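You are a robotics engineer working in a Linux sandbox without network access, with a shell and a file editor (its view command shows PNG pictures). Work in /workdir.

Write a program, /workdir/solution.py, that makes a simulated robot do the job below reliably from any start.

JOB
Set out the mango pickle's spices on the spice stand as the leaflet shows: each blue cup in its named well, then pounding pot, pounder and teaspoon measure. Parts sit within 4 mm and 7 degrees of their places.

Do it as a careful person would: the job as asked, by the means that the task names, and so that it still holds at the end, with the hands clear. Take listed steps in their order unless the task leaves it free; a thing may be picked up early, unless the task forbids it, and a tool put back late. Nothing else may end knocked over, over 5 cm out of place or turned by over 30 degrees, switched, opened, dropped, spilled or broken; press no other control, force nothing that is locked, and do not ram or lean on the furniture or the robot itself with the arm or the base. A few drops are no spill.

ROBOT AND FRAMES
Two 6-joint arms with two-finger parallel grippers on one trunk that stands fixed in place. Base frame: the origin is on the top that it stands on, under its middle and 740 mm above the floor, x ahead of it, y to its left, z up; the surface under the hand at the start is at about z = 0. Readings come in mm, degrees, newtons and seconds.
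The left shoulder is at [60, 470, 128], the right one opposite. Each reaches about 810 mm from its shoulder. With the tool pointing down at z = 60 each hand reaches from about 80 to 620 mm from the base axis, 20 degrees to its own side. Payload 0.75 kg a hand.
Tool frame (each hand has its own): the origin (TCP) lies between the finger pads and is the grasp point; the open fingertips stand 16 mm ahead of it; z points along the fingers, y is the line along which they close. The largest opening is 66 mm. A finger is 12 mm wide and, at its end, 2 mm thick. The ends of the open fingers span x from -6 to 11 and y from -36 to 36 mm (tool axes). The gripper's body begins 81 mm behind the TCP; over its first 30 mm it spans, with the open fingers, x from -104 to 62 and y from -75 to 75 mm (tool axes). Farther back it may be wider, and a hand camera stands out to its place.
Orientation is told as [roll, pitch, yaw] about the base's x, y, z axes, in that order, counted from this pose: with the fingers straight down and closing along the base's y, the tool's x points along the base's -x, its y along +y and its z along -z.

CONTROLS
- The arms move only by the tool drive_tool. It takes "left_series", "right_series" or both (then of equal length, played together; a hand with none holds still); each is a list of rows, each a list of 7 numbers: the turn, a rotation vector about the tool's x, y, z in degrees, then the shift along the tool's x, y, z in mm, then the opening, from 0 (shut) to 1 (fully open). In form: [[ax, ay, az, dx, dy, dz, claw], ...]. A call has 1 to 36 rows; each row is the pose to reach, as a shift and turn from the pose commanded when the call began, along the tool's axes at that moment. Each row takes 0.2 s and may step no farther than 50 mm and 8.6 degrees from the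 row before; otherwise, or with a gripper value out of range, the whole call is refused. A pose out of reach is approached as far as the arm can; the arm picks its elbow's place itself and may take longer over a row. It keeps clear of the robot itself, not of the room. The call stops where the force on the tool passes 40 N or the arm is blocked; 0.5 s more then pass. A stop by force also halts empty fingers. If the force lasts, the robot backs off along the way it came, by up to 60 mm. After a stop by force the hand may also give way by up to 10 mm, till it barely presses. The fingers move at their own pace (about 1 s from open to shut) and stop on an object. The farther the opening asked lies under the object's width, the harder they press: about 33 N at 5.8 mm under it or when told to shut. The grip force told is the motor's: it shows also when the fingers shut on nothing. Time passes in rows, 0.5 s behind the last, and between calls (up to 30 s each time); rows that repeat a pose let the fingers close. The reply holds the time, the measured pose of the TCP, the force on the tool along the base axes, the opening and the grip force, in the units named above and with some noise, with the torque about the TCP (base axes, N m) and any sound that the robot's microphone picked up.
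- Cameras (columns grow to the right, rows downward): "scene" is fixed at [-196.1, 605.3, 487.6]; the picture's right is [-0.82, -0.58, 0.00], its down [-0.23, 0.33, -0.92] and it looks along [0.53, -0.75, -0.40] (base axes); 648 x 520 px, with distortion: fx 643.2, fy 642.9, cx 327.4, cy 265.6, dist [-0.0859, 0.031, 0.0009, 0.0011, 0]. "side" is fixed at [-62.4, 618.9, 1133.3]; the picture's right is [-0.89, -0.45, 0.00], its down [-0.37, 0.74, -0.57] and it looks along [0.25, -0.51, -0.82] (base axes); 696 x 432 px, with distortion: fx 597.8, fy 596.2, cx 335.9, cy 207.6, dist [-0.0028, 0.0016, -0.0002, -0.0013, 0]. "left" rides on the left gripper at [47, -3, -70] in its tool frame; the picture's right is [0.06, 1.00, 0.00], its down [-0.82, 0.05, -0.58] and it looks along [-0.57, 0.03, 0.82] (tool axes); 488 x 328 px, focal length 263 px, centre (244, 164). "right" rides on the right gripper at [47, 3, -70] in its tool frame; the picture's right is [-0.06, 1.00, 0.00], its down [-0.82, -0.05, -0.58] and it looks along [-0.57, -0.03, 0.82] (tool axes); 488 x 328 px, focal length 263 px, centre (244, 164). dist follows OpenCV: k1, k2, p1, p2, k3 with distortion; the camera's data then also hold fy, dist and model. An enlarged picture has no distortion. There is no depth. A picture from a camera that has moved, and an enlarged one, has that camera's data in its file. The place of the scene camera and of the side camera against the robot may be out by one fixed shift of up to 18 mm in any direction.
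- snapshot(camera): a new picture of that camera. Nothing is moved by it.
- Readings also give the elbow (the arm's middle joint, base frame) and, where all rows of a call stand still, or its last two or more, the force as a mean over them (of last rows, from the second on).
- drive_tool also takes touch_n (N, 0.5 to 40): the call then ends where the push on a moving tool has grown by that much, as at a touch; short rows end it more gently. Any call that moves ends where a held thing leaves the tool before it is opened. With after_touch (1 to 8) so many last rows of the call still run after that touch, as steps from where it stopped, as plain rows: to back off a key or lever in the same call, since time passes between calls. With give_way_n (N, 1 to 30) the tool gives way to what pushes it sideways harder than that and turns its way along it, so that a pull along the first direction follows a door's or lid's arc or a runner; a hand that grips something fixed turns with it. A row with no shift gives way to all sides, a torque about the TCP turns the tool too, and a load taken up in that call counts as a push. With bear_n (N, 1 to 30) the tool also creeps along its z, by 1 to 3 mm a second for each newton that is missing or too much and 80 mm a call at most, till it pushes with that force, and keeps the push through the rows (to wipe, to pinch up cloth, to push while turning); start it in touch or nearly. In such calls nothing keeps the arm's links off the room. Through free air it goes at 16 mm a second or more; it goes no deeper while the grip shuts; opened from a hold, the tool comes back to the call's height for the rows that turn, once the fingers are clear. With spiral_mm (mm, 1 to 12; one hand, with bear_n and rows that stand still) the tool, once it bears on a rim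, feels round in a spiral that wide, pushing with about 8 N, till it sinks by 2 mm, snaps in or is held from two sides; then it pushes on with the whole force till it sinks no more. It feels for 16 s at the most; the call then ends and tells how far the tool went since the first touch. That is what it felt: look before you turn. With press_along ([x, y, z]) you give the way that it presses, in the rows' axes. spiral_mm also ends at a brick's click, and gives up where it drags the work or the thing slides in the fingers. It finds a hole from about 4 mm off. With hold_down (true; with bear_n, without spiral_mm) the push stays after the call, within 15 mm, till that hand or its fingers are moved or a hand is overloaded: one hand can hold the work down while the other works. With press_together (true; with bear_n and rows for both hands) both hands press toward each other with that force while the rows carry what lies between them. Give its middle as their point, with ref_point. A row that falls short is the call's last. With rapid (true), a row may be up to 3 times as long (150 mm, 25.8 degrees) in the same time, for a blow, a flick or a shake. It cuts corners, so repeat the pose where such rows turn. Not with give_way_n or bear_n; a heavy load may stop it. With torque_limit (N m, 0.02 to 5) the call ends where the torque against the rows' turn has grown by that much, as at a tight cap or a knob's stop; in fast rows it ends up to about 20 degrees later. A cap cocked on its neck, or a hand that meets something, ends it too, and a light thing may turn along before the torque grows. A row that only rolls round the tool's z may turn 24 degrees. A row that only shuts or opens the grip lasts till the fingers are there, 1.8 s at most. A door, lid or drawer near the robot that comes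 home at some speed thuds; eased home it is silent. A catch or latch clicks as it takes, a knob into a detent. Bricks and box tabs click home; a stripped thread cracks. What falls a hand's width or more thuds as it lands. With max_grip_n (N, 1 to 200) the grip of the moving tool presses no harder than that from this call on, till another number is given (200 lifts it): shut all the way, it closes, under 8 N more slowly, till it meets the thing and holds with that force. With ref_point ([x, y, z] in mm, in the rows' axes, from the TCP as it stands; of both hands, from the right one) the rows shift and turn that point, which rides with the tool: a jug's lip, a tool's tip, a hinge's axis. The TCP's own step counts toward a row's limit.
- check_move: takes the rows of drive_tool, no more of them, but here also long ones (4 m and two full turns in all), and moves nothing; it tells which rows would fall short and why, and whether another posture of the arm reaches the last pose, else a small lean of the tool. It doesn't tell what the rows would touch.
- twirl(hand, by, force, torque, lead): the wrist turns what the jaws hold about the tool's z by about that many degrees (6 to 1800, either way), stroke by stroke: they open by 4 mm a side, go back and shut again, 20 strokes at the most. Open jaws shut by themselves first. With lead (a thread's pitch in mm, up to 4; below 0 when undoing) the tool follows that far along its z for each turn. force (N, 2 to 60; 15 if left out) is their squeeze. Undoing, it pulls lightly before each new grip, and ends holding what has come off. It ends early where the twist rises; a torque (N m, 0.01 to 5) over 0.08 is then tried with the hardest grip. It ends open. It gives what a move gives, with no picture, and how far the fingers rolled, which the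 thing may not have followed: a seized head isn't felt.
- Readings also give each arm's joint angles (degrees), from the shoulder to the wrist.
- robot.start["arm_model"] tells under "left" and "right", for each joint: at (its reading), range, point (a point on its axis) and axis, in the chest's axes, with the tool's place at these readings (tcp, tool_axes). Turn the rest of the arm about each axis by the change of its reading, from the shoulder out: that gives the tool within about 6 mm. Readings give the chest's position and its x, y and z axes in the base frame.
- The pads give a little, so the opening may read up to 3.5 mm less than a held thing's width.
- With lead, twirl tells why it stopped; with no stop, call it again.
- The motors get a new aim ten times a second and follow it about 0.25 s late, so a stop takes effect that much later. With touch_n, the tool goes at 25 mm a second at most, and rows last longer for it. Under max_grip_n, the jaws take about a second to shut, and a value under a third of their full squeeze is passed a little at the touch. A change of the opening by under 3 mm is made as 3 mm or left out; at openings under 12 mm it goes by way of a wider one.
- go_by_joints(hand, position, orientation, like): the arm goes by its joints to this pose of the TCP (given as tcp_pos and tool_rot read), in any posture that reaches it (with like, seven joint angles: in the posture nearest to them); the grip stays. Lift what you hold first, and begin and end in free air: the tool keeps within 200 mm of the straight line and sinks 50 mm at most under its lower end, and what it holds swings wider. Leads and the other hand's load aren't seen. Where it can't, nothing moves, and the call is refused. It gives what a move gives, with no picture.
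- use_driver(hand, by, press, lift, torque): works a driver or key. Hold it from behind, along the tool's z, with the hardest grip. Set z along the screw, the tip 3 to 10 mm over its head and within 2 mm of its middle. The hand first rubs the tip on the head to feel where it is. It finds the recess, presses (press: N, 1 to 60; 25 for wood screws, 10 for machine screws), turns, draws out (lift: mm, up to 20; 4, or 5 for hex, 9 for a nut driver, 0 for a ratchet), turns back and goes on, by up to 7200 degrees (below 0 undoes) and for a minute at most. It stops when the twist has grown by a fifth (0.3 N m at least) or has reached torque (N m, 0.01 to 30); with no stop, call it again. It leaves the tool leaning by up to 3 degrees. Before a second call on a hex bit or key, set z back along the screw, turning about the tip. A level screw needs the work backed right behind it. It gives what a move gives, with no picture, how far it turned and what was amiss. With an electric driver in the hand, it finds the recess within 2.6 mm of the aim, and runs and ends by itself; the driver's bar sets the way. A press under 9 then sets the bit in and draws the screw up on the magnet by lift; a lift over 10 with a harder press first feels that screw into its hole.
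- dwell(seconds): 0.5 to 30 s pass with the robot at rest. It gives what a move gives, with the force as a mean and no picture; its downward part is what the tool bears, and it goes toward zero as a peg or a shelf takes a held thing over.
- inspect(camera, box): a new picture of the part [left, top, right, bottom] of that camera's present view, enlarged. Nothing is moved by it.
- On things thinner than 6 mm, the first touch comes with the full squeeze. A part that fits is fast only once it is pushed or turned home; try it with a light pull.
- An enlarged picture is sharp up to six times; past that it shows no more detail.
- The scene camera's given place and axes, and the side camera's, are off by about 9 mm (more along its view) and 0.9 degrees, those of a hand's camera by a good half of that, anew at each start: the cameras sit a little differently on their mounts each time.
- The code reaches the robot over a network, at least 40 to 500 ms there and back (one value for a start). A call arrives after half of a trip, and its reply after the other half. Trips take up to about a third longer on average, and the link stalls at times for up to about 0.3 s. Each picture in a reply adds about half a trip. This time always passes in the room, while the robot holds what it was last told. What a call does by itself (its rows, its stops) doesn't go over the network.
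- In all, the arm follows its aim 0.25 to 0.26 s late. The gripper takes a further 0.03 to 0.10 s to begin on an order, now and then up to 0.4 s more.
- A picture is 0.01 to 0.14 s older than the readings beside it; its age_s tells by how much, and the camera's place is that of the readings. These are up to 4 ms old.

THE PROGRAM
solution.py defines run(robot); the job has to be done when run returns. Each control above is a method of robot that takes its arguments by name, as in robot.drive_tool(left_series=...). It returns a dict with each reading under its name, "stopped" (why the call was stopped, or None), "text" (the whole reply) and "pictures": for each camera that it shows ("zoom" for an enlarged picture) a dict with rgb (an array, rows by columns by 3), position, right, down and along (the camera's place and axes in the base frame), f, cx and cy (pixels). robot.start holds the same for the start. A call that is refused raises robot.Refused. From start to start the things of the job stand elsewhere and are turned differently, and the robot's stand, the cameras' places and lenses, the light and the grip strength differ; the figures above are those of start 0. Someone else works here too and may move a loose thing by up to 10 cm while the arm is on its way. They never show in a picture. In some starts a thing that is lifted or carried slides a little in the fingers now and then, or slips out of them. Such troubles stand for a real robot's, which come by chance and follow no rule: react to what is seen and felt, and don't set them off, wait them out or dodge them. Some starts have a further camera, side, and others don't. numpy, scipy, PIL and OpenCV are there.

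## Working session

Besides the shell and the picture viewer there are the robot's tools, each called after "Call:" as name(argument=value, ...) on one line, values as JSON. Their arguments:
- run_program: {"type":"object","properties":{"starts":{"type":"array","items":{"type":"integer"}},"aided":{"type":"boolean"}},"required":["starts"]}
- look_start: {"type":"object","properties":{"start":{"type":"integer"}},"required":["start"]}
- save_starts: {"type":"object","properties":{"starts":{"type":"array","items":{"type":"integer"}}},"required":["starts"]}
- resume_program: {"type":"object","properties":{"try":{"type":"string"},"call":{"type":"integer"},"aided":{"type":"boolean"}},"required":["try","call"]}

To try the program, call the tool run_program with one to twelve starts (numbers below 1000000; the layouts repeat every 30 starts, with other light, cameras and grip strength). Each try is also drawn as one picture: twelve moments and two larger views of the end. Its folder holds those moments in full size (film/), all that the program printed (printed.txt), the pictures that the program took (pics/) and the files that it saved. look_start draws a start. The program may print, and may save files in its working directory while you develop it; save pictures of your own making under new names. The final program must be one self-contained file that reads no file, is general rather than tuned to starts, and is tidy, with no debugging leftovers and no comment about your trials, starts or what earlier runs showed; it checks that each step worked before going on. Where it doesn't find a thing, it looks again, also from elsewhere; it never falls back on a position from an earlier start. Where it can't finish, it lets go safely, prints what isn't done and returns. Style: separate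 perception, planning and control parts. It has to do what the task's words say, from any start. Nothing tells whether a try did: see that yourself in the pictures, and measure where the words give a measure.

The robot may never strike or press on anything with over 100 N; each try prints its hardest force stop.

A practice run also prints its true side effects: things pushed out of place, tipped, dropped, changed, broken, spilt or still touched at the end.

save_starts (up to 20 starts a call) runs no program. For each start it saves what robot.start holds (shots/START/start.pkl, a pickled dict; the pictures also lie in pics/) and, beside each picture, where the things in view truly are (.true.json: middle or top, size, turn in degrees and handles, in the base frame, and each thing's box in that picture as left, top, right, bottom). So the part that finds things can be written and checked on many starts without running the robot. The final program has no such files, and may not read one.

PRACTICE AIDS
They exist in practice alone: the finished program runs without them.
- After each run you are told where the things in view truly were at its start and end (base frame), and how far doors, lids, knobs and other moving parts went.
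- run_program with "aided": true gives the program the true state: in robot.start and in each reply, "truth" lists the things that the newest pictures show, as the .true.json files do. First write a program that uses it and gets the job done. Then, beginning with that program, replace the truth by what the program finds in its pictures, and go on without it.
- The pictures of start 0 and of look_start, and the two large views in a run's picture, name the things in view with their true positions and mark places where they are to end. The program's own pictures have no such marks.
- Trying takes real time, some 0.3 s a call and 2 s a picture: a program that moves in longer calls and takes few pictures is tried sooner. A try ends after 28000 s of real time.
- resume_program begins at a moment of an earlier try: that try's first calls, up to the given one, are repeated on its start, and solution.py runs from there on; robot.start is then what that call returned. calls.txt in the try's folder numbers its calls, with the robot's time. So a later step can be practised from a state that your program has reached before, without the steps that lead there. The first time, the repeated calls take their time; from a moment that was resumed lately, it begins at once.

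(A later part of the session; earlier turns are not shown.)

```bash
cd /workdir && cat src/f_job.py
```

```text
# ======================================================================================
# The job
# ======================================================================================

STAND_GUESSES = ((250, -40, 0), (170, 0, 0), (340, -80, 0), (250, 60, 0), (250, -140, 0))  # base frame
BOARD_SPOTS = lattice((-60, 60), (230, -230, 0), (20,))
TABLE_SPOTS = np.vstack([lattice((-170,), (250, 110, -110, -250), (20,)), lattice((-60, 90), (370, -370), (20,))])
ATTEMPTS = 10


class Unfinished(Exception):
    """The job cannot be carried on."""


def in_place(part):
    place = PLACES[part.name]
    miss = (part.pose - place)[:3, 3]
    turned = 0 if part.shape in (POT, POUNDER) else wrap(yaw_of(part.pose) - yaw_of(place))
    return norm(miss[:2]) < 2.8 and abs(miss[2]) < 4 and lean_of(part.pose) < 5 * DEG and abs(turned) < 3.5 * DEG


class Job:
    """Takes the leaflet's steps in order, with one hand at work and the other at rest."""

    def __init__(self, robot):
        start = robot.start
        self.calibration = Calibration({hand: nominal_mount(start["pictures"][hand], read_pose(start, hand))
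                                        for hand in HANDS})
        self.calibration.seed_stand(upright(STAND_GUESSES[0]))
        self.scene = Scene(self.calibration)
        self.planner = Planner(self.calibration, self.scene)
        self.arms = {hand: Arm(robot, hand, self.calibration) for hand in HANDS}
        self.mounted = {hand: self.scene.learn_mount(View(hand, start["pictures"][hand], arm.reading, arm.opening))
                        for hand, arm in self.arms.items()}
        self.active = None  # the hand at work
        self.done = set()  # the parts that have been seen in their places

    # ---- Moving and looking ----

    def rest_pose(self, hand):
        return inv(self.calibration.stand()) @ tool_pose((330, 430 * SIDE[hand], 250), 0)

    def use(self, hand):
        """This hand's arm, once the other is out of its way; with None, both rest."""
        if self.active not in (None, hand):
            self.go(self.arms[self.active], self.rest_pose(self.active))
        self.active = hand
        return self.arms.get(hand)

    def go(self, arm, goal):
        """Take the hand, with what it holds, to a pose by a clear route."""
        points, part = hand_points(arm.opening), self.scene.held()
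        if part:
            part.pose = arm.pose @ part.grip
            points = np.vstack([points, carry(part.grip, part.shape.skin)])
        path = self.planner.route(arm.hand, arm.pose, goal, points, 10, [part])
        if path is None:
            raise Hindrance("there is no clear route", goal)
        arm.follow(path, 20 if part else 30)

    def look(self, arm):
        """Take a picture; gives the parts seen."""
        view = arm.picture()
        if not self.mounted[arm.hand]:
            self.mounted[arm.hand] = self.scene.learn_mount(view)
        return self.scene.observe(view)

    def view(self, target, distance, slant, bearing=None, hands=HANDS):
        """Look at a point with the hand that does so best, if any can; gives the parts seen."""
        options = {hand: self.planner.viewpoint(hand, self.arms[hand].pose, np.array(target), distance, slant, bearing)
                   for hand in hands}
        hand = min(hands, key=lambda hand: options[hand][0] + (0 if hand == self.active else 2))
        return self.look_from(hand, options[hand][1]) if np.isfinite(options[hand][0]) else []

    def look_from(self, hand, pose):
        try:
            arm = self.use(hand)
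            self.go(arm, pose)
            return self.look(arm)
        except Setback as setback:
            self.recover(setback)
            return []

    # ---- Getting to know the scene ----

    def prepare(self):
        for hand, arm in self.arms.items():
            arm.wake()
            arm.follow(self.planner.sweep(hand, arm.pose, self.rest_pose(hand)))
        self.find_stand()
        for hand in ("right", "left"):
            self.calibrate(hand)
            self.view((0, 230 * SIDE[hand], 20), 330, 10 * DEG, np.pi, [hand])
            self.view((0, 230 * SIDE[hand], 20), 300, 30 * DEG, -90 * DEG * SIDE[hand], [hand])

    def find_stand(self):
        for hand, guess in itertools.product(("right", "left"), STAND_GUESSES):
            goal = inv(self.calibration.stand()) @ tool_pose(np.add(guess, (0, -10, 260)), 0, 20 * DEG)
            if np.isfinite(self.planner.strain(hand, goal)):
                self.look_from(hand, goal)
                if self.scene.sightings[hand]:
                    return
        raise Setback("the spice stand was not found")

    def calibrate(self, hand):
        """Look at the stand from several sides, till this arm's errors are known."""
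        for slant, bearing in ((15, None), (30, 120), (30, 60), (20, 150), (20, 90), (10, 180), (35, 100)):
            self.view((0, 0, STAND_TOP), 250 if slant < 30 else 220, slant * DEG,
                      bearing and bearing * DEG * SIDE[hand], [hand])
            if self.scene.sightings[hand] >= 3 and self.mounted[hand] and bearing not in (None, 120):
                return
        raise Setback(f"the {hand} hand could not be calibrated")

    def search(self, name):
        """Look round for missing parts: once for any, and from all sides for those like the named one."""
        leads = [part.middle for part in self.scene.parts + [self.scene.lost] if part and not self.scene.knows(part)]
        looks = [(lead, 190, slant, bearing) for slant, bearing in ((20, None), (30, 90), (30, -90)) for lead in leads]
        looks += [(spot, 270, 15, None) for spot in BOARD_SPOTS]
        further = [(spot, 270, 15, None) for spot in TABLE_SPOTS]
        further += [(spot, 220, 30, bearing) for bearing in (90, -90, 180) for spot in BOARD_SPOTS]
        for count, (spot, distance, slant, bearing) in enumerate(looks + further):
            if not any(count < len(looks) or SHAPES[other] is SHAPES[name] for other in self.scene.missing()):
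                return
            self.view(spot, distance, slant * DEG, bearing and bearing * DEG)

    def locate(self, name):
        """The named part, once a picture has shown where it now is."""
        for bearing in (None, 90, -90, 180):
            part = self.scene.part(name)
            if part and not part.sure:
                self.view(part.middle, 160, 30 * DEG, bearing and bearing * DEG)
        if part in self.scene.parts and not part.sure:
            self.scene.lose(part)
        self.search(name)
        if name in self.scene.missing():
            raise Unfinished(f"the {name} was not found")
        return self.scene.part(name)

    def read_label(self, cup):
        """Walk the camera round a cup till it is clear which way its label faces."""
        for offset in (0, 0, 40, -40, 80, -80, 180):
            if cup.label.doubt < 2.2 * DEG:
                return
            cup.sure = cup in self.view(cup.middle + [0, 0, 6], 150, 38 * DEG, yaw_of(cup.pose) + np.pi + offset * DEG)
            if cup not in self.scene.parts:
                raise Setback("it is no longer where it was")
        if cup.label.doubt > 6 * DEG:
            cup.label = Label()
            raise Setback("its label was not made out")

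    # ---- Picking and placing ----

    def pick(self, arm, part, hold):
        """Come down round the part, correcting by sight on the way; grasp it and lift it clear."""
        name, planned, (point, _, squeeze) = part.name, part.pose, GRASPS[part.shape]
        wide, clear = openings(part.shape)[0], part.shape.height - point[2] + 20
        if abs(arm.opening - wide) > 3:
            arm.set_opening(wide)
        self.go(arm, raised(planned @ hold, clear))
        for height in (clear, 0):
            arm.settle(raised(part.pose @ hold, height), 1.0)
            if part not in self.look(arm) or part.name != name:
                part.sure = False
                raise Setback("it is not where it was")
            if norm(((part.pose - planned) @ hold)[:3, 3]) > 12 or angle_between(part.pose, planned) > 20 * DEG:
                raise Setback("it has moved")
            arm.settle(raised(part.pose @ hold, height), 1.0)
        part.grip, part.label, part.sure = inv(hold), Label(), False
        arm.set_opening(0, max_grip_n=squeeze)
        self.check_hold(arm, part)
        arm.rise(seat_depth(part.shape, part.pose) + 15, 8)

    @staticmethod
    def holds(arm, part):
        return -6 < arm.opening - GRASPS[part.shape][1] < 4

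    def check_hold(self, arm, part):
        if not self.holds(arm, part):
            raise Setback("it is not between the fingers")

    def align(self, arm, part, goal):
        """Bring the held part to a pose by sight, allowing for how it may have slid in the fingers."""
        for _ in range(4):
            self.look(arm)
            self.check_hold(arm, part)
            if not np.isfinite(self.planner.release_costs(arm.hand, part, goal[None])):
                raise Setback("it has slid too far in the fingers")
            close = norm((part.pose - goal)[:3, 3]) < 4 and angle_between(part.pose, goal) < 3 * DEG
            arm.settle(goal @ inv(part.grip), 0.6, part.grip[:3, 3])
            if close:
                return

    def lower(self, arm, part, goal):
        """Lower the held part to a pose; tells whether it got there or came to bear on something."""
        arm.follow([goal @ inv(part.grip)], 4, in_touch=True)
        if (arm.pose @ part.grip)[2, 3] > goal[2, 3] + 2.2:
            arm.nudge_down(2.5)
        self.look(arm)
        self.check_hold(arm, part)
        return part.pose[2, 3] < goal[2, 3] + 3.2 and lean_of(part.pose) < 4 * DEG

    def put(self, arm, part, place):
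        """Carry the held part over a place, try it gently in the opening, and let go once it is seated."""
        depth, aim = seat_depth(part.shape, place), place
        self.go(arm, raised(place, depth + 12) @ inv(part.grip))
        for _ in range(7):
            self.align(arm, part, raised(aim, depth + 4))
            if (not depth or self.lower(arm, part, raised(aim, depth - 4.5))) and self.lower(arm, part, raised(place, -0.5)):
                return self.let_go(arm, part)
            aim = shifted(aim, np.clip(0.6 * (place - part.pose)[:3, 3] * [1, 1, 0], -1, 1))
            arm.follow([raised(aim, depth + 7) @ inv(part.grip)], 6, in_touch=True)
        raise Setback("it does not go down into its place")

    def let_go(self, arm, part):
        part.grip, part.sure = None, False
        arm.set_opening(openings(part.shape)[1])
        arm.rise(part.shape.height - GRASPS[part.shape][0][2] + 22)
        self.look(arm)
        arm.set_opening(FULL_OPENING)

    # ---- When a step does not work out ----

    def set_down(self, arm, part):
        """Put the held part on a clear place or, failing that, on whatever is under it."""
        place = self.planner.refuge(arm.hand, part)
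        with contextlib.suppress(Setback):
            if place is not None:
                self.put(arm, part, place)
        if part.grip is not None and self.holds(arm, part):
            skin = carry(arm.pose @ part.grip, part.shape.skin)
            with contextlib.suppress(Setback):
                arm.touch_down((skin[:, 2] - support_height(skin[:, :2])).min())
            self.let_go(arm, part)

    def recover(self, trouble):
        """Empty the working hand without dropping anything, and draw it back."""
        print(f"Setback: {trouble}.")
        arm, part = self.arms.get(self.active), self.scene.held()
        if isinstance(trouble, Hindrance):
            self.planner.shunned[arm.hand].append(trouble.goal)
        if part and self.holds(arm, part):
            with contextlib.suppress(Setback):
                self.set_down(arm, part)
        if self.scene.held():
            spot = (arm.pose @ part.grip)[:2, 3]
            part.pose, part.grip, part.sure = upright((*spot, support_height(spot)), yaw_of(part.pose)), None, False
        if arm:
            with contextlib.suppress(Setback):
                arm.set_opening(FULL_OPENING)
                arm.rise(np.clip(190 - arm.pose[2, 3], 1, 50))
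                arm.wake()

    # ---- The steps ----

    def examine(self, name):
        """The named part, looked at closely enough to tell whether it is in its place."""
        part = self.locate(name)
        if not in_place(part) and norm((part.pose - PLACES[name])[:3, 3]) < 20:
            part.sure = False
            part = self.locate(name)
        if part.shape is CUP:
            self.read_label(part)
        return part

    def set_out(self, name):
        """See the part into its place; tells whether it had to be moved."""
        self.done.discard(name)
        for attempt in range(ATTEMPTS + 1):
            try:
                part = self.examine(name)
                if part.name != name:
                    continue
                if in_place(part):
                    self.done.add(name)
                    return attempt > 0
                if attempt < ATTEMPTS:
                    hop = self.planner.hop(part)
                    if not np.isfinite(hop.cost):
                        part.sure = False
                        raise Setback("no hand can take it to its place")
                    arm = self.use(hop.hand)
                    self.pick(arm, part, hop.hold)
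                    self.put(arm, part, hop.place)
            except Setback as setback:
                self.recover(setback)
        raise Unfinished(f"the {name} could not be brought to its place")

    def do(self):
        """Set out the parts in order, then go over them again till none needs moving."""
        self.prepare()
        for _ in range(3):
            if not any([self.set_out(name) for name in ORDER]):
                return
            for part in self.scene.parts:
                part.sure = False
            self.view((0, 0, STAND_TOP), 230, 15 * DEG)


def run(robot):
    job = Job(robot)
    try:
        job.do()
    except (Setback, Unfinished) as trouble:
        job.recover(trouble)
    with contextlib.suppress(Setback):
        job.use(None)
    undone = [name for name in ORDER if name not in job.done]
    print(f"Not in place: {', '.join(undone)}." if undone else "All parts are in place.")
```

```bash
cd /workdir && cat src/c1_view.py src/c2_parts.py
```

```text
# ======================================================================================
# Perception: fitting the models to the hand cameras' pictures
# ======================================================================================

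class View:
    """One picture of a hand camera, with the readings that go with it."""

    def __init__(self, hand, picture, reading, opening):
        self.hand, self.reading, self.opening = hand, reading, opening
        self.rgb = cv2.GaussianBlur(picture["rgb"].astype(np.float32), (0, 0), 0.6)
        self.focal, self.centre = picture["f"], np.array([picture["cx"], picture["cy"]]) - 0.5
        self.frame = np.pad(np.ones(np.subtract(self.rgb.shape[:2], 4), np.uint8), 2)
        self.free = self.frame  # the pixels that the fingers leave free
        self.pose = None  # the camera in the table frame
        self.tint = self.materials = None

    def project(self, pose, points):
        """Pixels of an object's points, for its pose in the camera's frame."""
        local = carry(pose, points)
        return self.centre + self.focal * local[..., :2] / np.maximum(local[..., 2:], 1.0)

    def pixels(self, points):
        """Pixels of points in the table frame."""
        return self.project(inv(self.pose), points)

    def ground(self, pixels, height):
        """Where the rays through these pixels meet a level plane."""
        rays = np.c_[(pixels - self.centre) / self.focal, np.ones(len(pixels))] @ self.pose[:3, :3].T
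        return self.pose[:3, 3] + rays * (height - self.pose[2, 3]) / np.minimum(rays[:, 2:], -1e-3)

    def cover(self, pose, hulls, margin):
        """The pixels that these convex bodies cover, grown by a margin in mm."""
        mask = np.zeros_like(self.frame)
        for hull in hulls:
            depth = carry(pose, hull)[:, 2]
            if depth.min() > 1:
                outline = cv2.convexHull(self.project(pose, hull).round().astype(np.int32))
                cv2.fillConvexPoly(mask, outline, 1)
                cv2.polylines(mask, [outline], True, 1, 1 + int(2 * margin * self.focal / depth.max()))
        return mask

    def free_of(self, parts, margin=3.0):
        """The pixels that show neither the fingers nor these parts."""
        free = self.free.copy()
        for part in parts:
            free[self.cover(inv(self.pose) @ part.pose, part.shape.hulls(), margin) > 0] = 0
        return free

    def mask_fingers(self, mount):
        hulls = [finger_corners(self.opening, side, FINGER_SECTIONS[k:k + 2, 0])
                 for side in (-1, 1) for k in range(len(FINGER_SECTIONS) - 1)]
        self.free = self.frame & ~self.cover(inv(mount), hulls, 1.0)


def sample(image, pixels, interpolation=cv2.INTER_LINEAR):
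    """An image's values at pixels (..., 2); zero outside it."""
    flat = np.clip(pixels.reshape(-1, 2), -9999, 9999).astype(np.float32)
    grid = np.resize(flat, (len(flat) // 1024 + 1, 1024, 2))
    values = cv2.remap(image, grid, None, interpolation)
    return values.reshape(-1, *image.shape[2:])[:len(flat)].reshape(pixels.shape[:-1] + image.shape[2:])


def shows(mask, pixels):
    return sample(mask, pixels, cv2.INTER_NEAREST) > 0


def edge_set(curve, step=(0, 0, 0), weight=1.0):
    """Model edges: points, tangents, the colour change towards the tangent's right, weights."""
    points, tangents = curve
    return points, tangents, np.tile(np.asarray(step, float), (len(points), 1)), np.full(len(points), weight)


def find_edges(image, pixels, normals, steps, reach):
    """Offset along each normal to the best matching edge, and how clear that edge is (0 to 1)."""
    offsets = np.arange(-reach - 1, reach + 1.01, 0.5)
    probes = pixels[:, None] + offsets[:, None] * normals[:, None]
    sideways = normals[:, None, ::-1] * [1, -1]
    profile = sum(sample(image, probes + k * sideways) for k in (-1, 0, 1)) / 3
    level = np.maximum(profile.mean(1, keepdims=True), 20)
    profile = level * (profile / level) ** 2.2 / 2.2  # undo the camera's gamma
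    slope, offsets = profile[:, 2:] - profile[:, :-2], offsets[1:-1]
    size = norm(steps, axis=1, keepdims=True)
    score = np.where(size > 0, np.einsum("nsc,nc->ns", slope, steps / (size + 1e-9)), norm(slope, axis=2))
    rows, peak = np.arange(len(pixels)), np.argmax((score * np.exp(-0.5 * (offsets / reach) ** 2))[:, 1:-1], 1) + 1
    for _ in range(2):
        uphill = np.argmax([score[rows, peak + k] for k in (-1, 0, 1)], 0) - 1
        peak = np.clip(peak + uphill, 1, len(offsets) - 2)
    before, top, after = (score[rows, peak + k] for k in (-1, 0, 1))
    offset = offsets[peak] + 0.5 * np.clip(0.5 * (before - after) / np.minimum(before - 2 * top + after, -1e-6), -1, 1)
    return offset, np.where((top >= before) & (top >= after) & (top > 5), np.clip(top / 25, 0, 1), 0)


@dataclass
class Fit:
    """A pose in the camera's frame, with what the picture alone tells about it."""
    pose: np.ndarray
    information: np.ndarray
    gradient: np.ndarray
    seen: float  # the summed weight of the model edges in view
    matched: float  # and of those that the picture bears out

    @property
    def support(self):
        return self.matched / max(self.seen, 1.0)


def fit_edges(view, image, free, model, pose, prior, reaches, tolerance=1.0):
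    """Move a model's edges onto the picture's, searching less far each round.

    model(eye) gives the edges to be seen from a point in the model's frame;
    prior is the expected pose with its information matrix.
    """
    fit = Fit(pose, np.zeros((6, 6)), np.zeros(6), 0.0, 0.0)
    for reach in reaches:
        edges = model(inv(pose)[:3, 3])
        pixels = view.project(pose, edges[0])
        normals = (view.project(pose, edges[0] + 0.1 * edges[1]) - pixels)[:, ::-1] * [-1, 1]
        normals /= norm(normals, axis=1, keepdims=True) + 1e-12
        inside = np.all([shows(free, pixels + k * reach * normals) for k in (-1, 0, 1)], 0)
        if inside.sum() < 6:
            continue
        points, steps, weights, normals = edges[0][inside], edges[2][inside], edges[3][inside], normals[inside]
        offsets, clarity = find_edges(image, pixels[inside], normals, steps, reach)
        found = pixels[inside] + offsets[:, None] * normals
        for _ in range(4):
            local = carry(pose, points)
            miss = ((view.project(pose, points) - found) * normals).sum(1)
            pull = np.c_[normals, -(normals * local[:, :2]).sum(1) / local[:, 2]] * view.focal / local[:, 2:]
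            pull = pull @ pose[:3, :3]
            jacobian = np.c_[np.cross(points, pull), pull]
            trust = weights * clarity / (1 + (miss / (0.25 * reach)) ** 2) / (0.3 * reach) ** 2
            fit = Fit(pose, jacobian.T @ (trust[:, None] * jacobian), jacobian.T @ (trust * miss),
                      weights.sum(), weights[(clarity > 0) & (np.abs(miss) < tolerance)].sum())
            gradient = fit.gradient + prior[1] @ to_twist(inv(prior[0]) @ pose)
            pose = pose @ from_twist(-np.linalg.solve(fit.information + prior[1], gradient))
    return fit


# ---- The fingers tell how the camera sits on the hand ---------------------------------

def nominal_mount(picture, reading):
    axes = Rotation.from_matrix(np.transpose([picture["right"], picture["down"], picture["along"]]))
    return inv(reading) @ rigid(axes.as_matrix(), picture["position"])


def fit_fingers(view, prior):
    """The tool's pose in the camera's frame, from the fingers' outlines."""
    outline = [((14.26, 14.8, -14), (8.1, 2.17, 15.95), 14), ((7, 0, 16.2), (-1.75, -0.15, 15.9), 5),
               ((-1.75, -0.15, 15.9), (-16.25, 3.9, -24), 14)]
    pieces = []
    for side, (start, end, count) in itertools.product((-1, 1), outline):
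        points, tangents = line(*((np.array([start, end]) + [0, view.opening / 2, 0]) * [1, side, 1]), count)
        pieces.append(edge_set((points, side * tangents), (1, 1, 1)))
    fits = [fit_edges(view, view.rgb, view.frame, lambda eye: join(pieces), shifted(prior[0], shift), prior,
                      (30, 20, 20, 12, 12, 8, 5, 3, 2)) for shift in lattice((0, -7, 7), (0, -9, 9), (0,))]
    return max(fits, key=lambda fit: fit.matched)


# ---- The stand -----------------------------------------------------------------------

def polygon_edges(corners, counts, step, weight=1.0):
    return [edge_set(line(start, end, count), step, weight)
            for start, end, count in zip(corners, np.roll(corners, -1, 0), itertools.cycle(counts))]


def _printed_edges():
    pieces = [edge_set(ring((*POT_WELL, STAND_TOP), 29.2, 48), weight=0.2),
              edge_set(ring((*POUNDER_HOLE, STAND_TOP), 12.8, 24), weight=0.2)]
    for name in SPICES:
        pieces += polygon_edges(label_corners(name), (4, 13), WOOD - LABEL_COLOUR[name])
        pieces.append(edge_set(ring((*WELLS[name], STAND_TOP), 26.4, 48), weight=0.2))
    return join(pieces)


PRINTED_EDGES = _printed_edges()


def stand_edges(eye):
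    """The labels, the wells, the stand's outline against the work board, and the pegs' tops if near."""
    pieces, corners = [PRINTED_EDGES], rectangle(STAND_HALF, STAND_TOP)
    for start, end in zip(corners, np.roll(corners, -1, 0)):
        facing = np.cross(end - start, [0, 0, 1]) @ (eye - start) / (norm(end - start) * eye[2])
        if not 0 < facing < 0.25:  # at a glancing angle the stand's side mirrors the board
            drop = [0, 0, BOARD_TOP - STAND_TOP] if facing > 0 else 0
            pieces.append(edge_set(line(start + drop, end + drop, 40), WHITE - WOOD, 0.5))
    for peg in PEGS[norm(np.c_[PEGS, np.full(4, PEG_TOP)] - eye, axis=1) < 125]:
        pieces += polygon_edges(rectangle(PEG_HALF - 0.3, PEG_TOP - 0.4) + [*peg, 0], (3, 7), (0.2, -1, 0.5))
    return join(pieces)


def fit_stand(view, free, pose, prior):
    return fit_edges(view, view.rgb, free, stand_edges, pose, prior, (10, 8, 5, 3, 2, 2))


class StandFinder:
    """Finds the stand in a picture from above, where the camera's pose is only roughly known."""
    CELL = 2.0

    def __init__(self):
        plan = np.full((130, 166, 3), WHITE, np.float32)
        plan[:5] = plan[-5:] = WOOD
        middle = np.array(plan.shape[1::-1]) / 2 - 0.5
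        for corners, colour in [(rectangle(STAND_HALF, 0), WOOD)] + [(label_corners(n), LABEL_COLOUR[n]) for n in SPICES]:
            outline = np.round(16 * (corners[:, 1::-1] / self.CELL + middle)).astype(np.int32)
            cv2.fillConvexPoly(plan, outline, colour.tolist(), shift=4)
        self.templates = {}
        for degrees in range(-12, 13, 3):
            turned = cv2.warpAffine(plan, cv2.getRotationMatrix2D(middle, degrees, 1), plan.shape[1::-1],
                                    borderMode=cv2.BORDER_REPLICATE)
            self.templates[degrees * DEG] = self._contrast(turned, np.ones(plan.shape[:2]))

    def _contrast(self, image, known):
        logs, known = np.log(image + 10), known.astype(np.float32)[..., None]
        layers = np.dstack([logs.mean(2), -2 * np.diff(logs, axis=2)]) * known
        fine, broad = (cv2.GaussianBlur(layers, (0, 0), width / self.CELL)
                       / (cv2.GaussianBlur(known, (0, 0), width / self.CELL)[..., None] + 1e-4) for width in (2.5, 9))
        return np.tanh(4 * (fine - broad) * known)

    def _match(self, view, free, pose, span):
        """The stand's pose in the camera's frame, sought in the plane of its top as pose has it."""
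        size = np.array(self.templates[0].shape[:2])
        xs, ys = ((np.arange(n) - (n - 1) / 2) * self.CELL for n in size + 2 * int(span / self.CELL))
        pixels = view.project(pose, np.stack(np.broadcast_arrays(xs[:, None], ys, STAND_TOP), -1))
        plan = self._contrast(sample(view.rgb, pixels), shows(free, pixels))
        scores = np.array([cv2.matchTemplate(plan, template, cv2.TM_CCORR) for template in self.templates.values()])
        best, *cell = np.unravel_index(scores.argmax(), scores.shape)
        shift = (cell - (np.array(scores.shape[1:]) - 1) / 2) * self.CELL
        return pose @ upright((*shift, 0), list(self.templates)[best])

    def find(self, view, free, pose, span):
        """The best fit within span of the expected pose, or None."""
        best, loose = None, np.diag([100.0] * 3 + [1e-3] * 3)
        for lean in sorted(lattice((0, 4, -4), (0, 4, -4), (0,)), key=norm):
            start = self._match(view, free, from_twist(np.r_[lean * DEG, 0, 0, 0]) @ pose, span)
            fit = fit_stand(view, free, start, (start, loose))
            if fit.matched > 70 and fit.support > (best.support if best else 0.55):
                best = fit
                if best.support > 0.7:
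                    break
        return best


# ---- The parts -----------------------------------------------------------------------

SPICE_TINT = dict(zip(SPICES, np.array([[0.33, 2.2], [0.89, 0.7], [-0.01, 0.08], [0.02, 0.35], [-0.01, -0.04]])))
BOARD_PROBES = lattice(np.arange(-112, 113, 8), np.r_[-322:-150:8, 154:323:8], (BOARD_TOP,))


def board_colours(view):
    """Unclipped colours of the white work board, scaled to a brightness of one."""
    pixels = view.pixels(BOARD_PROBES)
    colours = sample(view.rgb, pixels)[shows(view.free, pixels)]
    low, high = colours.min(1), colours.max(1)
    colours = colours[(high < 245) & (low > 90) & (low > 0.7 * high)]
    return colours / colours.mean(1, keepdims=True)


def ramp(value, low, high):
    return np.clip((value - low) / (high - low), 0, 1).astype(np.float32)


def tint_view(view, white):
    """Give the view its white-balanced log colour ratios, and from them a map of each material."""
    view.tint = -np.diff(np.log(view.rgb / white + 8), axis=2).astype(np.float32)
    red, yellow = view.tint[..., 0], view.tint[..., 1]
    warm = ramp(red, 0.03, 0.11) * ramp(view.rgb[..., 0], 15, 35)
    view.materials = {"blue": ramp(-red - yellow, 0.15, 0.55) * ramp(view.rgb[..., 2], 30, 60),
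                      "brass": ramp(yellow - red, 0.14, 0.36) * warm,
                      "pale wood": ramp(yellow - 1.2 * red, -0.01, 0.1) * warm}


def outline(shape, eye):
    """Points and tangents of a shape's outline from the eye, with the outside to their right."""
    points, tangents = shape.creases(eye)
    sight = (eye - points) / norm(eye - points, axis=1, keepdims=True)
    right = np.cross(tangents, sight)
    size = norm(right, axis=1, keepdims=True)
    rays = points[:, None] + np.r_[-100:-12:4, -12:12:1, 12:100:4][:, None] * sight[:, None]
    inside = [shape.distance(rays + side * 0.25 * (right / (size + 1e-9))[:, None]).min(1) < 0 for side in (-1, 1)]
    keep = (inside[0] != inside[1]) & (size[:, 0] > 0.1)
    return points[keep], (tangents * np.where(inside[0], 1, -1)[:, None])[keep]


def near_lip(shape, eye):
    """The inner edge of the rim on the eye's side, with the opening to its right."""
    points, tangents = shape.mouth()
    near = (np.cross(tangents, [0, 0, 1]) * (eye - points)).sum(1) > -6
    return points[near], -tangents[near]


def fit_part(view, free, shape, pose, information, strict):
    """How well a part's outline is made out near a pose (0 if too poorly), how much of it, and the fitted pose.

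    The outline is fitted first to the map of its material, then finely to the colours.
    """
    hidden = 0 if shape is SPOON else seat_depth(shape, pose)

    def edges(eye, step):
        pieces = [edge_set(outline(shape, eye), step)]
        if shape is CUP:
            pieces.append(edge_set(near_lip(shape, eye), step, 0.5))
        elif shape is SPOON and not any(step) and eye[2] > shape.height:
            pieces.append(edge_set(shape.mouth(), (1, 1, 1), 0.5))
        columns = join(pieces)
        return tuple(column[columns[0][:, 2] > hidden - 1] for column in columns)

    start = inv(view.pose) @ pose
    prior = start, information + np.diag([0, 0, 0 if shape is SPOON else 1e8, 0, 0, 0])
    reach = np.clip(6 * view.focal / norm(start[:3, 3]), 5, 16)
    material = np.dstack([100 + 80 * cv2.GaussianBlur(view.materials[shape.material], (0, 0), 0.8)] * 3)
    rough = fit_edges(view, material, free, lambda eye: edges(eye, (-1, -1, -1)), start, prior,
                      [reach] + [r for r in (11, 7) if r < reach] + [4, 3], 2.0)
    fine = fit_edges(view, view.rgb, free, lambda eye: edges(eye, (1, 0, -1) if shape is CUP else (0, 0, 0)),
                     rough.pose, prior, (2.5, 2))
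    # seen from above, the pounder's shaft mirrors its surroundings and is missing from the map
    support = min(rough.support + (0.35 if shape is POUNDER and not strict else 0), 1.2 * fine.support)
    share = fine.seen / max(edges(inv(start)[:3, 3], (0, 0, 0))[3].sum(), 1)
    good = support > 0.6 and support * share > (0.45 if strict else 0.33)
    return good * (support + fine.support) / 2, fine.matched, view.pose @ fine.pose


def best_fit(view, free, shape, guesses, strict=False):
    """The part's pose from the best of these (pose, information), or None.

    The first guess is the likely one; any other has to fit well, clearly better, and explain about as much.
    """
    best, bar, least = None, 0.0, 0.0
    for rank, (pose, information) in enumerate(guesses):
        score, matched, pose = fit_part(view, free, shape, pose, information, strict)
        if score > bar and matched > least and (rank == 0 or not sunk(shape, pose)):
            best, bar = pose, score + 0.08 * (rank == 0)
        if rank == 0:
            least = 0.8 * matched
        bar = max(bar, 0.7)
        if bar > 0.92:
            break
    return best


def spread_information(turns, shifts):
    """Information matrix for these standard deviations, in degrees and mm."""
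    return np.diag(1 / np.r_[np.multiply(turns, DEG), shifts] ** 2)


def standing_guesses(shape, pose, handled):
    """Where a free part may be: level on its support near this pose or, if that is in doubt, tilted."""
    spot = carry(pose, [(0, 0, shape.height / 2)])[0, :2]
    level = upright((*spot, support_height(spot)), yaw_of(pose))
    yield level, spread_information((1, 1, 8), (6, 6, 2))
    if handled or unsteady(shape, pose):
        loose = spread_information((8, 8, 8), (6, 6, 5))
        yield pose, loose
        for tilt in ((15, 0), (-15, 0), (0, 15), (0, -15)):
            yield raised(level, 4.5) @ from_twist([*np.multiply(tilt, DEG), 0, 0, 0, 0]), loose


def held_guesses(tool, grip):
    """Where a held part may be: it can slide and swing only between the pads."""
    axes = grip[:3, :3]
    to_pads = np.block([[axes, 0 * axes], [np.cross(grip[:3, 3] - PAD, axes.T).T, axes]])
    yield tool @ grip, to_pads.T @ spread_information((1, 3, 1), (3, 0.7, 3)) @ to_pads
    for swing, x, z in ((0, 0, 6), (0, 6, 0), (0, -6, 0), (10, 0, 2), (-10, 0, 2), (22, 0, 2), (-22, 0, 2)):
        slide = rigid(turn(1, swing * DEG), PAD + [x, 0, z]) @ rigid(position=-PAD)
        yield tool @ slide @ grip, to_pads.T @ spread_information((1.5, 8, 1.5), (4, 0.7, 4)) @ to_pads


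def straightened(shape, pose):
    """The pose set upright about the grasp point, if it leans no more than a fit may err."""
    point = np.array(GRASPS[shape][0], float)
    level = upright(carry(pose, [point])[0], yaw_of(pose)) @ rigid(position=-point)
    return level if lean_of(pose) < 3 * DEG else pose


def in_range(view, points):
    """Whether points are near enough, and seen steeply enough, for a good fit."""
    sight = view.pose[:3, 3] - points
    return (norm(sight, axis=-1) < 460) & (norm(sight[..., :2], axis=-1) < 1.4 * sight[..., 2] + 45)


def likely_poses(view, free, shape, count):
    """Upright poses at which the shape's probes fall on its material, the best first."""
    material = cv2.dilate(view.materials[shape.material] * free, np.ones((3, 3)))
    middle = shape.height / 2 + BOARD_TOP
    scale = view.focal / (view.pose[2, 3] - middle)
    stride = int(np.clip(2 * scale, 2, 6))
    near = cv2.distanceTransform((material < 0.7).astype(np.uint8), cv2.DIST_L2, 3) < shape.hollow * scale + 2
    seeds = np.argwhere(near[::stride, ::stride])[:, ::-1] * float(stride)
    spots = view.ground(seeds, middle)[:, :2]
    for _ in range(2):
        spots = view.ground(seeds, support_height(spots)[:, None] + shape.height / 2)[:, :2]
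    spots = spots[(spots[:, 0] < 175) & in_range(view, np.c_[spots, np.full(len(spots), middle)])]
    if not len(spots):
        return []
    yaws = np.arange(0, 360, 5 if shape is SPOON else 360) * DEG
    poses = upright(np.c_[spots, support_height(spots)][:, None], yaws).reshape(-1, 4, 4)
    evidence = np.where(free > 0, material - 0.5, 0).astype(np.float32)
    points, weights = shape.probes
    scores = sample(evidence, view.project(inv(view.pose) @ poses, points)) @ weights / np.abs(weights).sum()
    best = []
    while len(best) < count and scores.max() > 0.2:
        best.append(poses[scores.argmax()])
        scores[norm(poses[:, :2, 3] - best[-1][:2, 3], axis=1) < 20] = 0
    return best


def spice_tint(view, free, pose):
    """The median tint of what is in the cup at this pose, or None if too little of it shows."""
    cup = inv(view.pose) @ pose
    mouth = cv2.erode(view.cover(cup, [ring((0, 0, CUP.height), 21, 24)[0]], 0), np.ones((3, 3)))
    heap = view.cover(cup, [ring((0, 0, 26), 16, 24)[0]], 0) & mouth & free
    heap = (heap > 0) & (view.materials["blue"] < 0.3)
    tints = view.tint[heap & (view.rgb.max(2) < 247)]
    return np.median(tints, 0) if len(tints) >= max(60, 0.1 * heap.sum()) else None


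class Label:
    """The evidence for where round a cup its label sits, by direction in the table frame."""
    BEARINGS = np.arange(360) * DEG
    ARC, HEIGHTS = 94.5 * DEG, np.linspace(20.5, 26.5, 5)

    def __init__(self):
        self.evidence, self.doubt = np.zeros(360), np.pi

    def add(self, view, free, pose):
        normals = np.c_[np.cos(self.BEARINGS), np.sin(self.BEARINGS), np.zeros(360)]
        local = CUP.radius * normals[:, None] + self.HEIGHTS[:, None] * [0, 0, 1]
        points = carry(pose @ upright((0, 0, 0), -yaw_of(pose)), local)
        pixels, sight = view.pixels(points), view.pose[:3, 3] - points[:, 2]
        distance = norm(sight, axis=1)
        detail = (normals * sight).sum(1) / distance * view.focal / distance  # pixels per mm of wall
        bare, level = sample(view.materials["blue"], pixels).mean(1), sample(view.rgb, pixels)[..., 2].mean(1)
        bare *= ramp(level / (maximum_filter1d(level * bare, 21, mode="wrap") + 1), 0.5, 0.9)  # a label may be dark
        self.evidence += np.clip(detail - 0.25, 0, None) ** 2 * shows(free, pixels).all(1) * (1 - 2 * bare)

    def estimate(self, expected):
        """The label's likeliest bearing, and how far off that may be."""
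        within = np.abs(wrap(self.BEARINGS[:, None] - self.BEARINGS)) <= self.ARC / 2
        score = within @ self.evidence
        good = score > score.max() - 0.2
        middle = self.BEARINGS[np.argmax(within @ good + good)]
        offsets = wrap(self.BEARINGS[good] - middle)
        doubt = np.ptp(offsets) / 2
        if doubt > 10 * DEG and good[round(expected / DEG) % 360]:
            return expected, doubt
        return middle + np.median(offsets[np.abs(offsets) < np.pi / 2]), doubt
```

```bash
cd /workdir && cat src/c3_scene.py && cat dev/trace.py dev/rec.py dev/rep.py && python build.py dev/rec.py dev/trace.py
```

```text
# ---- What is known of the scene ------------------------------------------------------

@dataclass(eq=False)
class Part:
    shape: object
    pose: np.ndarray
    name: str = ""
    tints: list = field(default_factory=list)  # a cup's contents: weight and tint from each picture
    label: Label = field(default_factory=Label)
    grip: np.ndarray = None  # while it is held, its pose in the tool frame
    sure: bool = True  # whether a picture has shown it since it was last touched or doubted
    seen_from: float = np.inf  # the distance from which its pose was measured

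    @property
    def middle(self):
        return carry(self.pose, [(0, 0, self.shape.height / 2)])[0]


class Scene:
    """Keeps the calibration and the parts' poses up to date from the pictures."""

    def __init__(self, calibration):
        self.calibration, self.finder = calibration, StandFinder()
        self.parts, self.fixtures = [], []
        self.lost = None  # the last part that went missing
        self.whites = {hand: [np.ones((1, 3))] for hand in HANDS}
        self.sightings = dict.fromkeys(HANDS, 0)  # how often each camera has made out the stand

    def obstacles(self):
        return self.parts + self.fixtures

    def part(self, name):
        return next((part for part in self.parts if part.name == name), None)

    def knows(self, part):
        """Whether the part has a name, and a part of that name has been found."""
        return bool(part.name and self.part(part.name))

    def held(self):
        return next((part for part in self.parts if part.grip is not None), None)

    def missing(self):
        return [name for name in ORDER if not self.part(name)]

    def lose(self, part):
        self.parts.remove(part)
        self.lost = part

    def learn_mount(self, view):
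        """Calibrate the camera's place on the hand; tells whether the fingers were made out."""
        def predict(state):
            return inv(self.calibration.mount(view.hand, state))
        fit = fit_fingers(view, self.calibration.expect(predict))
        if fit.support > 0.7:
            self.calibration.update(predict, fit)
        return fit.support > 0.7

    def _stand_from(self, view):
        """The stand's pose in this camera's frame, as a function of the calibration's state."""
        return lambda state: inv(self.calibration.camera(view.hand, view.reading, state))

    def _doubt(self, view):
        """How far the point that the camera looks at may be from where it is thought to be."""
        ahead = rigid(position=(0, 0, 150))
        _, information = self.calibration.expect(
            lambda state: self.calibration.camera(view.hand, view.reading, state) @ ahead)
        return np.sqrt(np.trace(inv(information)[3:5, 3:5]))

    def register(self, view):
        """Give the view its pose, corrected on the stand where that is made out."""
        view.mask_fingers(self.calibration.mount(view.hand))
        self._pose(view)
        prior, doubt = self.calibration.expect(self._stand_from(view)), self._doubt(view)
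        free = view.free_of(self.obstacles())
        if doubt < 4 or self.sightings[view.hand] >= 3:
            fit = fit_stand(view, free, prior[0], prior)
        else:
            fit = self.finder.find(view, free, prior[0], min(30 + 2 * doubt, 180))
        self.last = doubt, fit, free
        if fit is not None and fit.matched > (10 if doubt < 2 else 25) and fit.support > 0.5:
            if not any(self.sightings.values()):
                self.calibration.seed_stand(self.calibration.stand() @ view.pose @ fit.pose)
            self.calibration.update(self._stand_from(view), fit)
            self.sightings[view.hand] += 1
            self._pose(view)

    def _pose(self, view):
        view.pose = self.calibration.camera(view.hand, view.reading)
        for part in self.parts:
            if part.grip is not None:
                part.pose = self.calibration.tool(view.hand, view.reading) @ part.grip

    def observe(self, view):
        """Take in a picture; gives the parts whose poses it showed."""
        self.register(view)
        if self._doubt(view) > 12:
            return []
        self.whites[view.hand].append(board_colours(view))
        tint_view(view, np.median(np.concatenate(self.whites[view.hand]), 0))
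        in_view = [part for part in self.parts if part.grip is not None or self._presence(view, part) is not None]
        seen = [part for part in in_view if self._track(view, part)]
        doubtful = [part for part in in_view if part not in seen and part.grip is None]
        new = self._discover(view, doubtful)
        for part in doubtful:
            moved = any(other.shape is part.shape and norm((other.pose - part.pose)[:3, 3]) < 130 for other in new)
            if moved or (self._presence(view, part) or 0) < 0.15:
                self.lose(part)
        for part in seen + new:
            if part.shape is CUP:
                self._read_cup(view, part)
        self._name_parts()
        return seen + new

    def _clear_of_others(self, view, part):
        """The pixels where neither the fingers nor other parts can be taken for this one."""
        def depth(thing):
            return norm(carry(thing.pose, [(0, 0, thing.shape.height)]) - view.pose[:3, 3])
        return view.free_of([other for other in self.parts if other is not part and
                             (other.shape.material == part.shape.material or depth(other) < depth(part))], 2)

    def _presence(self, view, part):
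        """How much of the part's place shows its material, or None if the picture cannot tell."""
        points, weights = part.shape.probes
        pixels = view.pixels(carry(part.pose, points[weights > 0]))
        visible = shows(self._clear_of_others(view, part), pixels)
        if visible.mean() < 0.6 or not in_range(view, part.middle):
            return None
        return sample(cv2.dilate(view.materials[part.shape.material], np.ones((5, 5))), pixels[visible]).mean()

    def _track(self, view, part):
        """Follow a known part; tells whether it was made out."""
        tool, held = self.calibration.tool(view.hand, view.reading), part.grip is not None
        guesses = held_guesses(tool, part.grip) if held else standing_guesses(part.shape, part.pose, not part.sure)
        pose = best_fit(view, self._clear_of_others(view, part), part.shape, guesses)
        if pose is None:
            return False
        distance = max(norm(view.pose[:3, 3] - part.middle), 110)
        if held:
            part.pose, part.grip = pose, inv(tool) @ pose
        elif not part.sure or distance < 1.4 * part.seen_from or norm((pose - part.pose)[:2, 3]) > 5:
            part.pose, part.sure, part.seen_from = straightened(part.shape, pose), True, distance
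        return True

    def _discover(self, view, doubtful):
        """Add the parts that the picture shows where none was known."""
        new = []
        for shape in (CUP, POT, SPOON, POUNDER):
            known = [part for part in self.parts if part not in doubtful]
            wanted = list(SHAPES.values()).count(shape) - sum(part.shape is shape for part in known)
            upset = self.lost is not None and self.lost.shape is shape and not self.lost.sure
            for guess in likely_poses(view, view.free_of(known, 2), shape, wanted + 2) if wanted else []:
                pose = best_fit(view, view.free_of(known, 1), shape, standing_guesses(shape, guess, upset), True)
                if pose is None or any(other.shape.distance(carry(inv(other.pose) @ pose, shape.skin)).min() < -4
                                       for other in known):
                    continue
                part = Part(shape, straightened(shape, pose))
                for group in (new, known, self.parts):
                    group.append(part)
                if shape is POUNDER and not self.fixtures:
                    self.fixtures.append(Part(HOLDER, part.pose))
                wanted -= 1
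                if not wanted:
                    break
        return new

    def _read_cup(self, view, cup):
        free = self._clear_of_others(view, cup)
        tint = spice_tint(view, free, cup.pose)
        if tint is not None:
            cup.tints.append((norm((cup.pose - view.pose)[:3, 3]) ** -2, tint))
        if cup.grip is None:
            cup.label.add(view, free, cup.pose)
            bearing, cup.label.doubt = cup.label.estimate(yaw_of(cup.pose) + np.pi)
            cup.pose = cup.pose @ upright((0, 0, 0), bearing - np.pi - yaw_of(cup.pose))

    def _name_parts(self):
        """Share the spices out among the cups whose contents have been seen."""
        cups = [part for part in self.parts if part.tints]
        misfit = np.zeros((len(cups), len(SPICES)))
        for row, cup in zip(misfit, cups):
            weights, tints = zip(*cup.tints)
            row[:] = norm(np.average(tints, 0, weights) - list(SPICE_TINT.values()), axis=1)
        for cup, spice in zip(*linear_sum_assignment(misfit)):
            cups[cup].name = SPICES[spice]
        for part, name in itertools.product(self.parts, ORDER[len(SPICES):]):
            if part.shape is SHAPES[name]:
                part.name = name
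_Job=Job
class Job(_Job):
    def __init__(s,robot):
        s.robot=robot; s.views=[]; s.c=None; s.truth={}; robot.job=s; s.events=[]; super().__init__(robot)
    def _truth(s):
        for n,k,r in [(0,0,s.robot.start)]+s.robot.calls[-3:]:
            for t in r.get('truth') or []:
                if t['name']=='spice stand' or t['name']=='spice work board': s.c=np.array(t['centre'][:2])
                elif t['name']=='brass pounder' and s.c is None: s.c=np.array(t['centre'][:2])-[40,285]
                nm=[n for n in ORDER if n in t['name'].replace('pounding','')]
                if nm: s.truth[nm[0]]=t
    def look(s,arm):
        import sys,copy
        view=arm.picture()
        if not s.mounted[arm.hand]: s.mounted[arm.hand]=s.scene.learn_mount(view)
        before=[(p.name,p.pose,p.grip) for p in s.scene.parts]; sure=[p.sure for p in s.scene.parts]
        cal=(s.calibration.state.copy(),s.calibration.covariance.copy())
        seen=s.scene.observe(view); s._truth(); d,f,_=s.scene.last; fr=sys._getframe(1); tag=fr.f_code.co_name
        while tag in('view','look_from'): fr=fr.f_back; tag=fr.f_code.co_name
        s.views.append(dict(tag=tag,name=getattr(s,'now',''),hand=arm.hand,call=len(s.robot.calls)-1,reading=view.reading,opening=view.opening,pose=view.pose,mount=s.calibration.mount(arm.hand),stand=s.calibration.stand(),tool=arm.pose,before=before,sure=sure,cal=cal,after=[(p.name or 'salt',p.pose,p.grip,p in seen) for p in s.scene.parts],white=np.median(np.concatenate(s.scene.whites[arm.hand]),0),ok=True))
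        p=s.scene.part(getattr(s,'now','?')); x=''
        if p:
            x=f'{"S" if p in seen else "-"} {p.pose[:3,3]} yaw {yaw_of(p.pose)/DEG:.1f} lean {lean_of(p.pose)/DEG:.1f}'
            if p.shape is CUP and p.grip is None: x+=f' lab {p.label.doubt/DEG:.1f}'
            if p.grip is not None: x+=f' pad {carry(p.grip,[GRASPS[p.shape][0]])[0]-PAD}'
            t=s.truth.get(p.name)
            if t and s.c is not None: x+=f' | err {p.middle-t["centre"]+np.r_[s.c,0]} z {t["foot_top_z"][0]} yaw {wrap((t["yaw"]+(180 if p.shape is SPOON else 90))*DEG)/DEG:.0f} tilt {t["tilt"]}'
        print(f'{len(s.views)-1:3d} c{len(s.robot.calls)} {arm.hand[0]} {tag:10s} reg',None if f is None else f'{f.seen:.0f}/{f.support:.2f}',f'n{len(s.scene.parts)} w{arm.opening:.1f}',x)
        return seen
    def set_out(s,name):
        s.now=name; print('==',name); return super().set_out(name)
    def pick(s,arm,part,hold):
        print(' pick',arm.hand,part.name,'tool',tool_angles(part.pose@hold)/DEG); super().pick(arm,part,hold); print(' held',arm.opening,arm.reply[arm.hand+'_grasp_force'])
    def put(s,arm,part,place):
        print(' put',place[:3,3],'tool',tool_angles(place@inv(part.grip))/DEG); super().put(arm,part,place)
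_run=run
def run(robot):
    robot=Recorder(robot)
    try: _run(robot)
    finally: robot.save(views=robot.job.views,c=robot.job.c,truth=robot.job.truth); _b.print('pictures',len(robot.job.views),'calls',len(robot.calls))
import builtins as _b
_log=open('log.txt','w')
def print(*a,**k): _b.print(*a,**k,file=_log,flush=True)
import pickle as _pickle, time as _time
class Recorder:
    def __init__(s,robot):
        s._r=robot; s.start=robot.start; s.Refused=robot.Refused; s.calls=[]
    def __getattr__(s,n):
        def f(**k):
            r=getattr(s._r,n)(**k); s.calls.append((n,k,r))
            if r.get('stopped'): print('   STOP',len(s.calls),r['stopped'])
            return r
        return f
    def save(s,**extra): _pickle.dump(dict(start=s.start,calls=s.calls,**extra),open('log.pkl','wb'))
np.set_printoptions(linewidth=200,formatter={'float_kind':lambda x:'%.1f'%x})
"""python rep.py prefix: one line per try: final errors by truth, plus notable events"""
from data import *
import re,os
for d in sorted(glob.glob(f'../runs/{sys.argv[1]}_*'),key=lambda d:int(d.split('start')[1])):
    if not os.path.exists(d+'/log.pkl'): print(d,'no log'); continue
    D=pickle.load(open(d+'/log.pkl','rb')); L=open(d+'/log.txt').read().splitlines(); out=[]
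    ev=[re.sub(r'Setback: |the \w+ arm stopped: stopped in row \d+ ','',l.strip())[:50] for l in L if re.match(r'\w+: |Stopped|Not in',l)][:6]
    T=[r['text'] for n,k,r in D['calls']]; ev+=[f'{w} x{c}' for w in ('leant','out of reach','heard') if (c:=sum(w in t for t in T))]
    slid=[]
    for l in L:
        m=re.search(r'pad \[([^\]]*)\]',l)
        if m and norm(np.array(m.group(1).split(),float))>3: slid.append(l.split()[0])
    miss=[l.split()[0] for l in L if re.search(r' w[\d.]+ - ',l) and re.search(' (pick|align|put|let_go) ',l)]
    print(d.split('_')[-1],len(D['views']),'views',sum(' pick ' in l[:7] for l in L),'picks',ev,'slid',len(slid),'unseen',','.join(miss))
```

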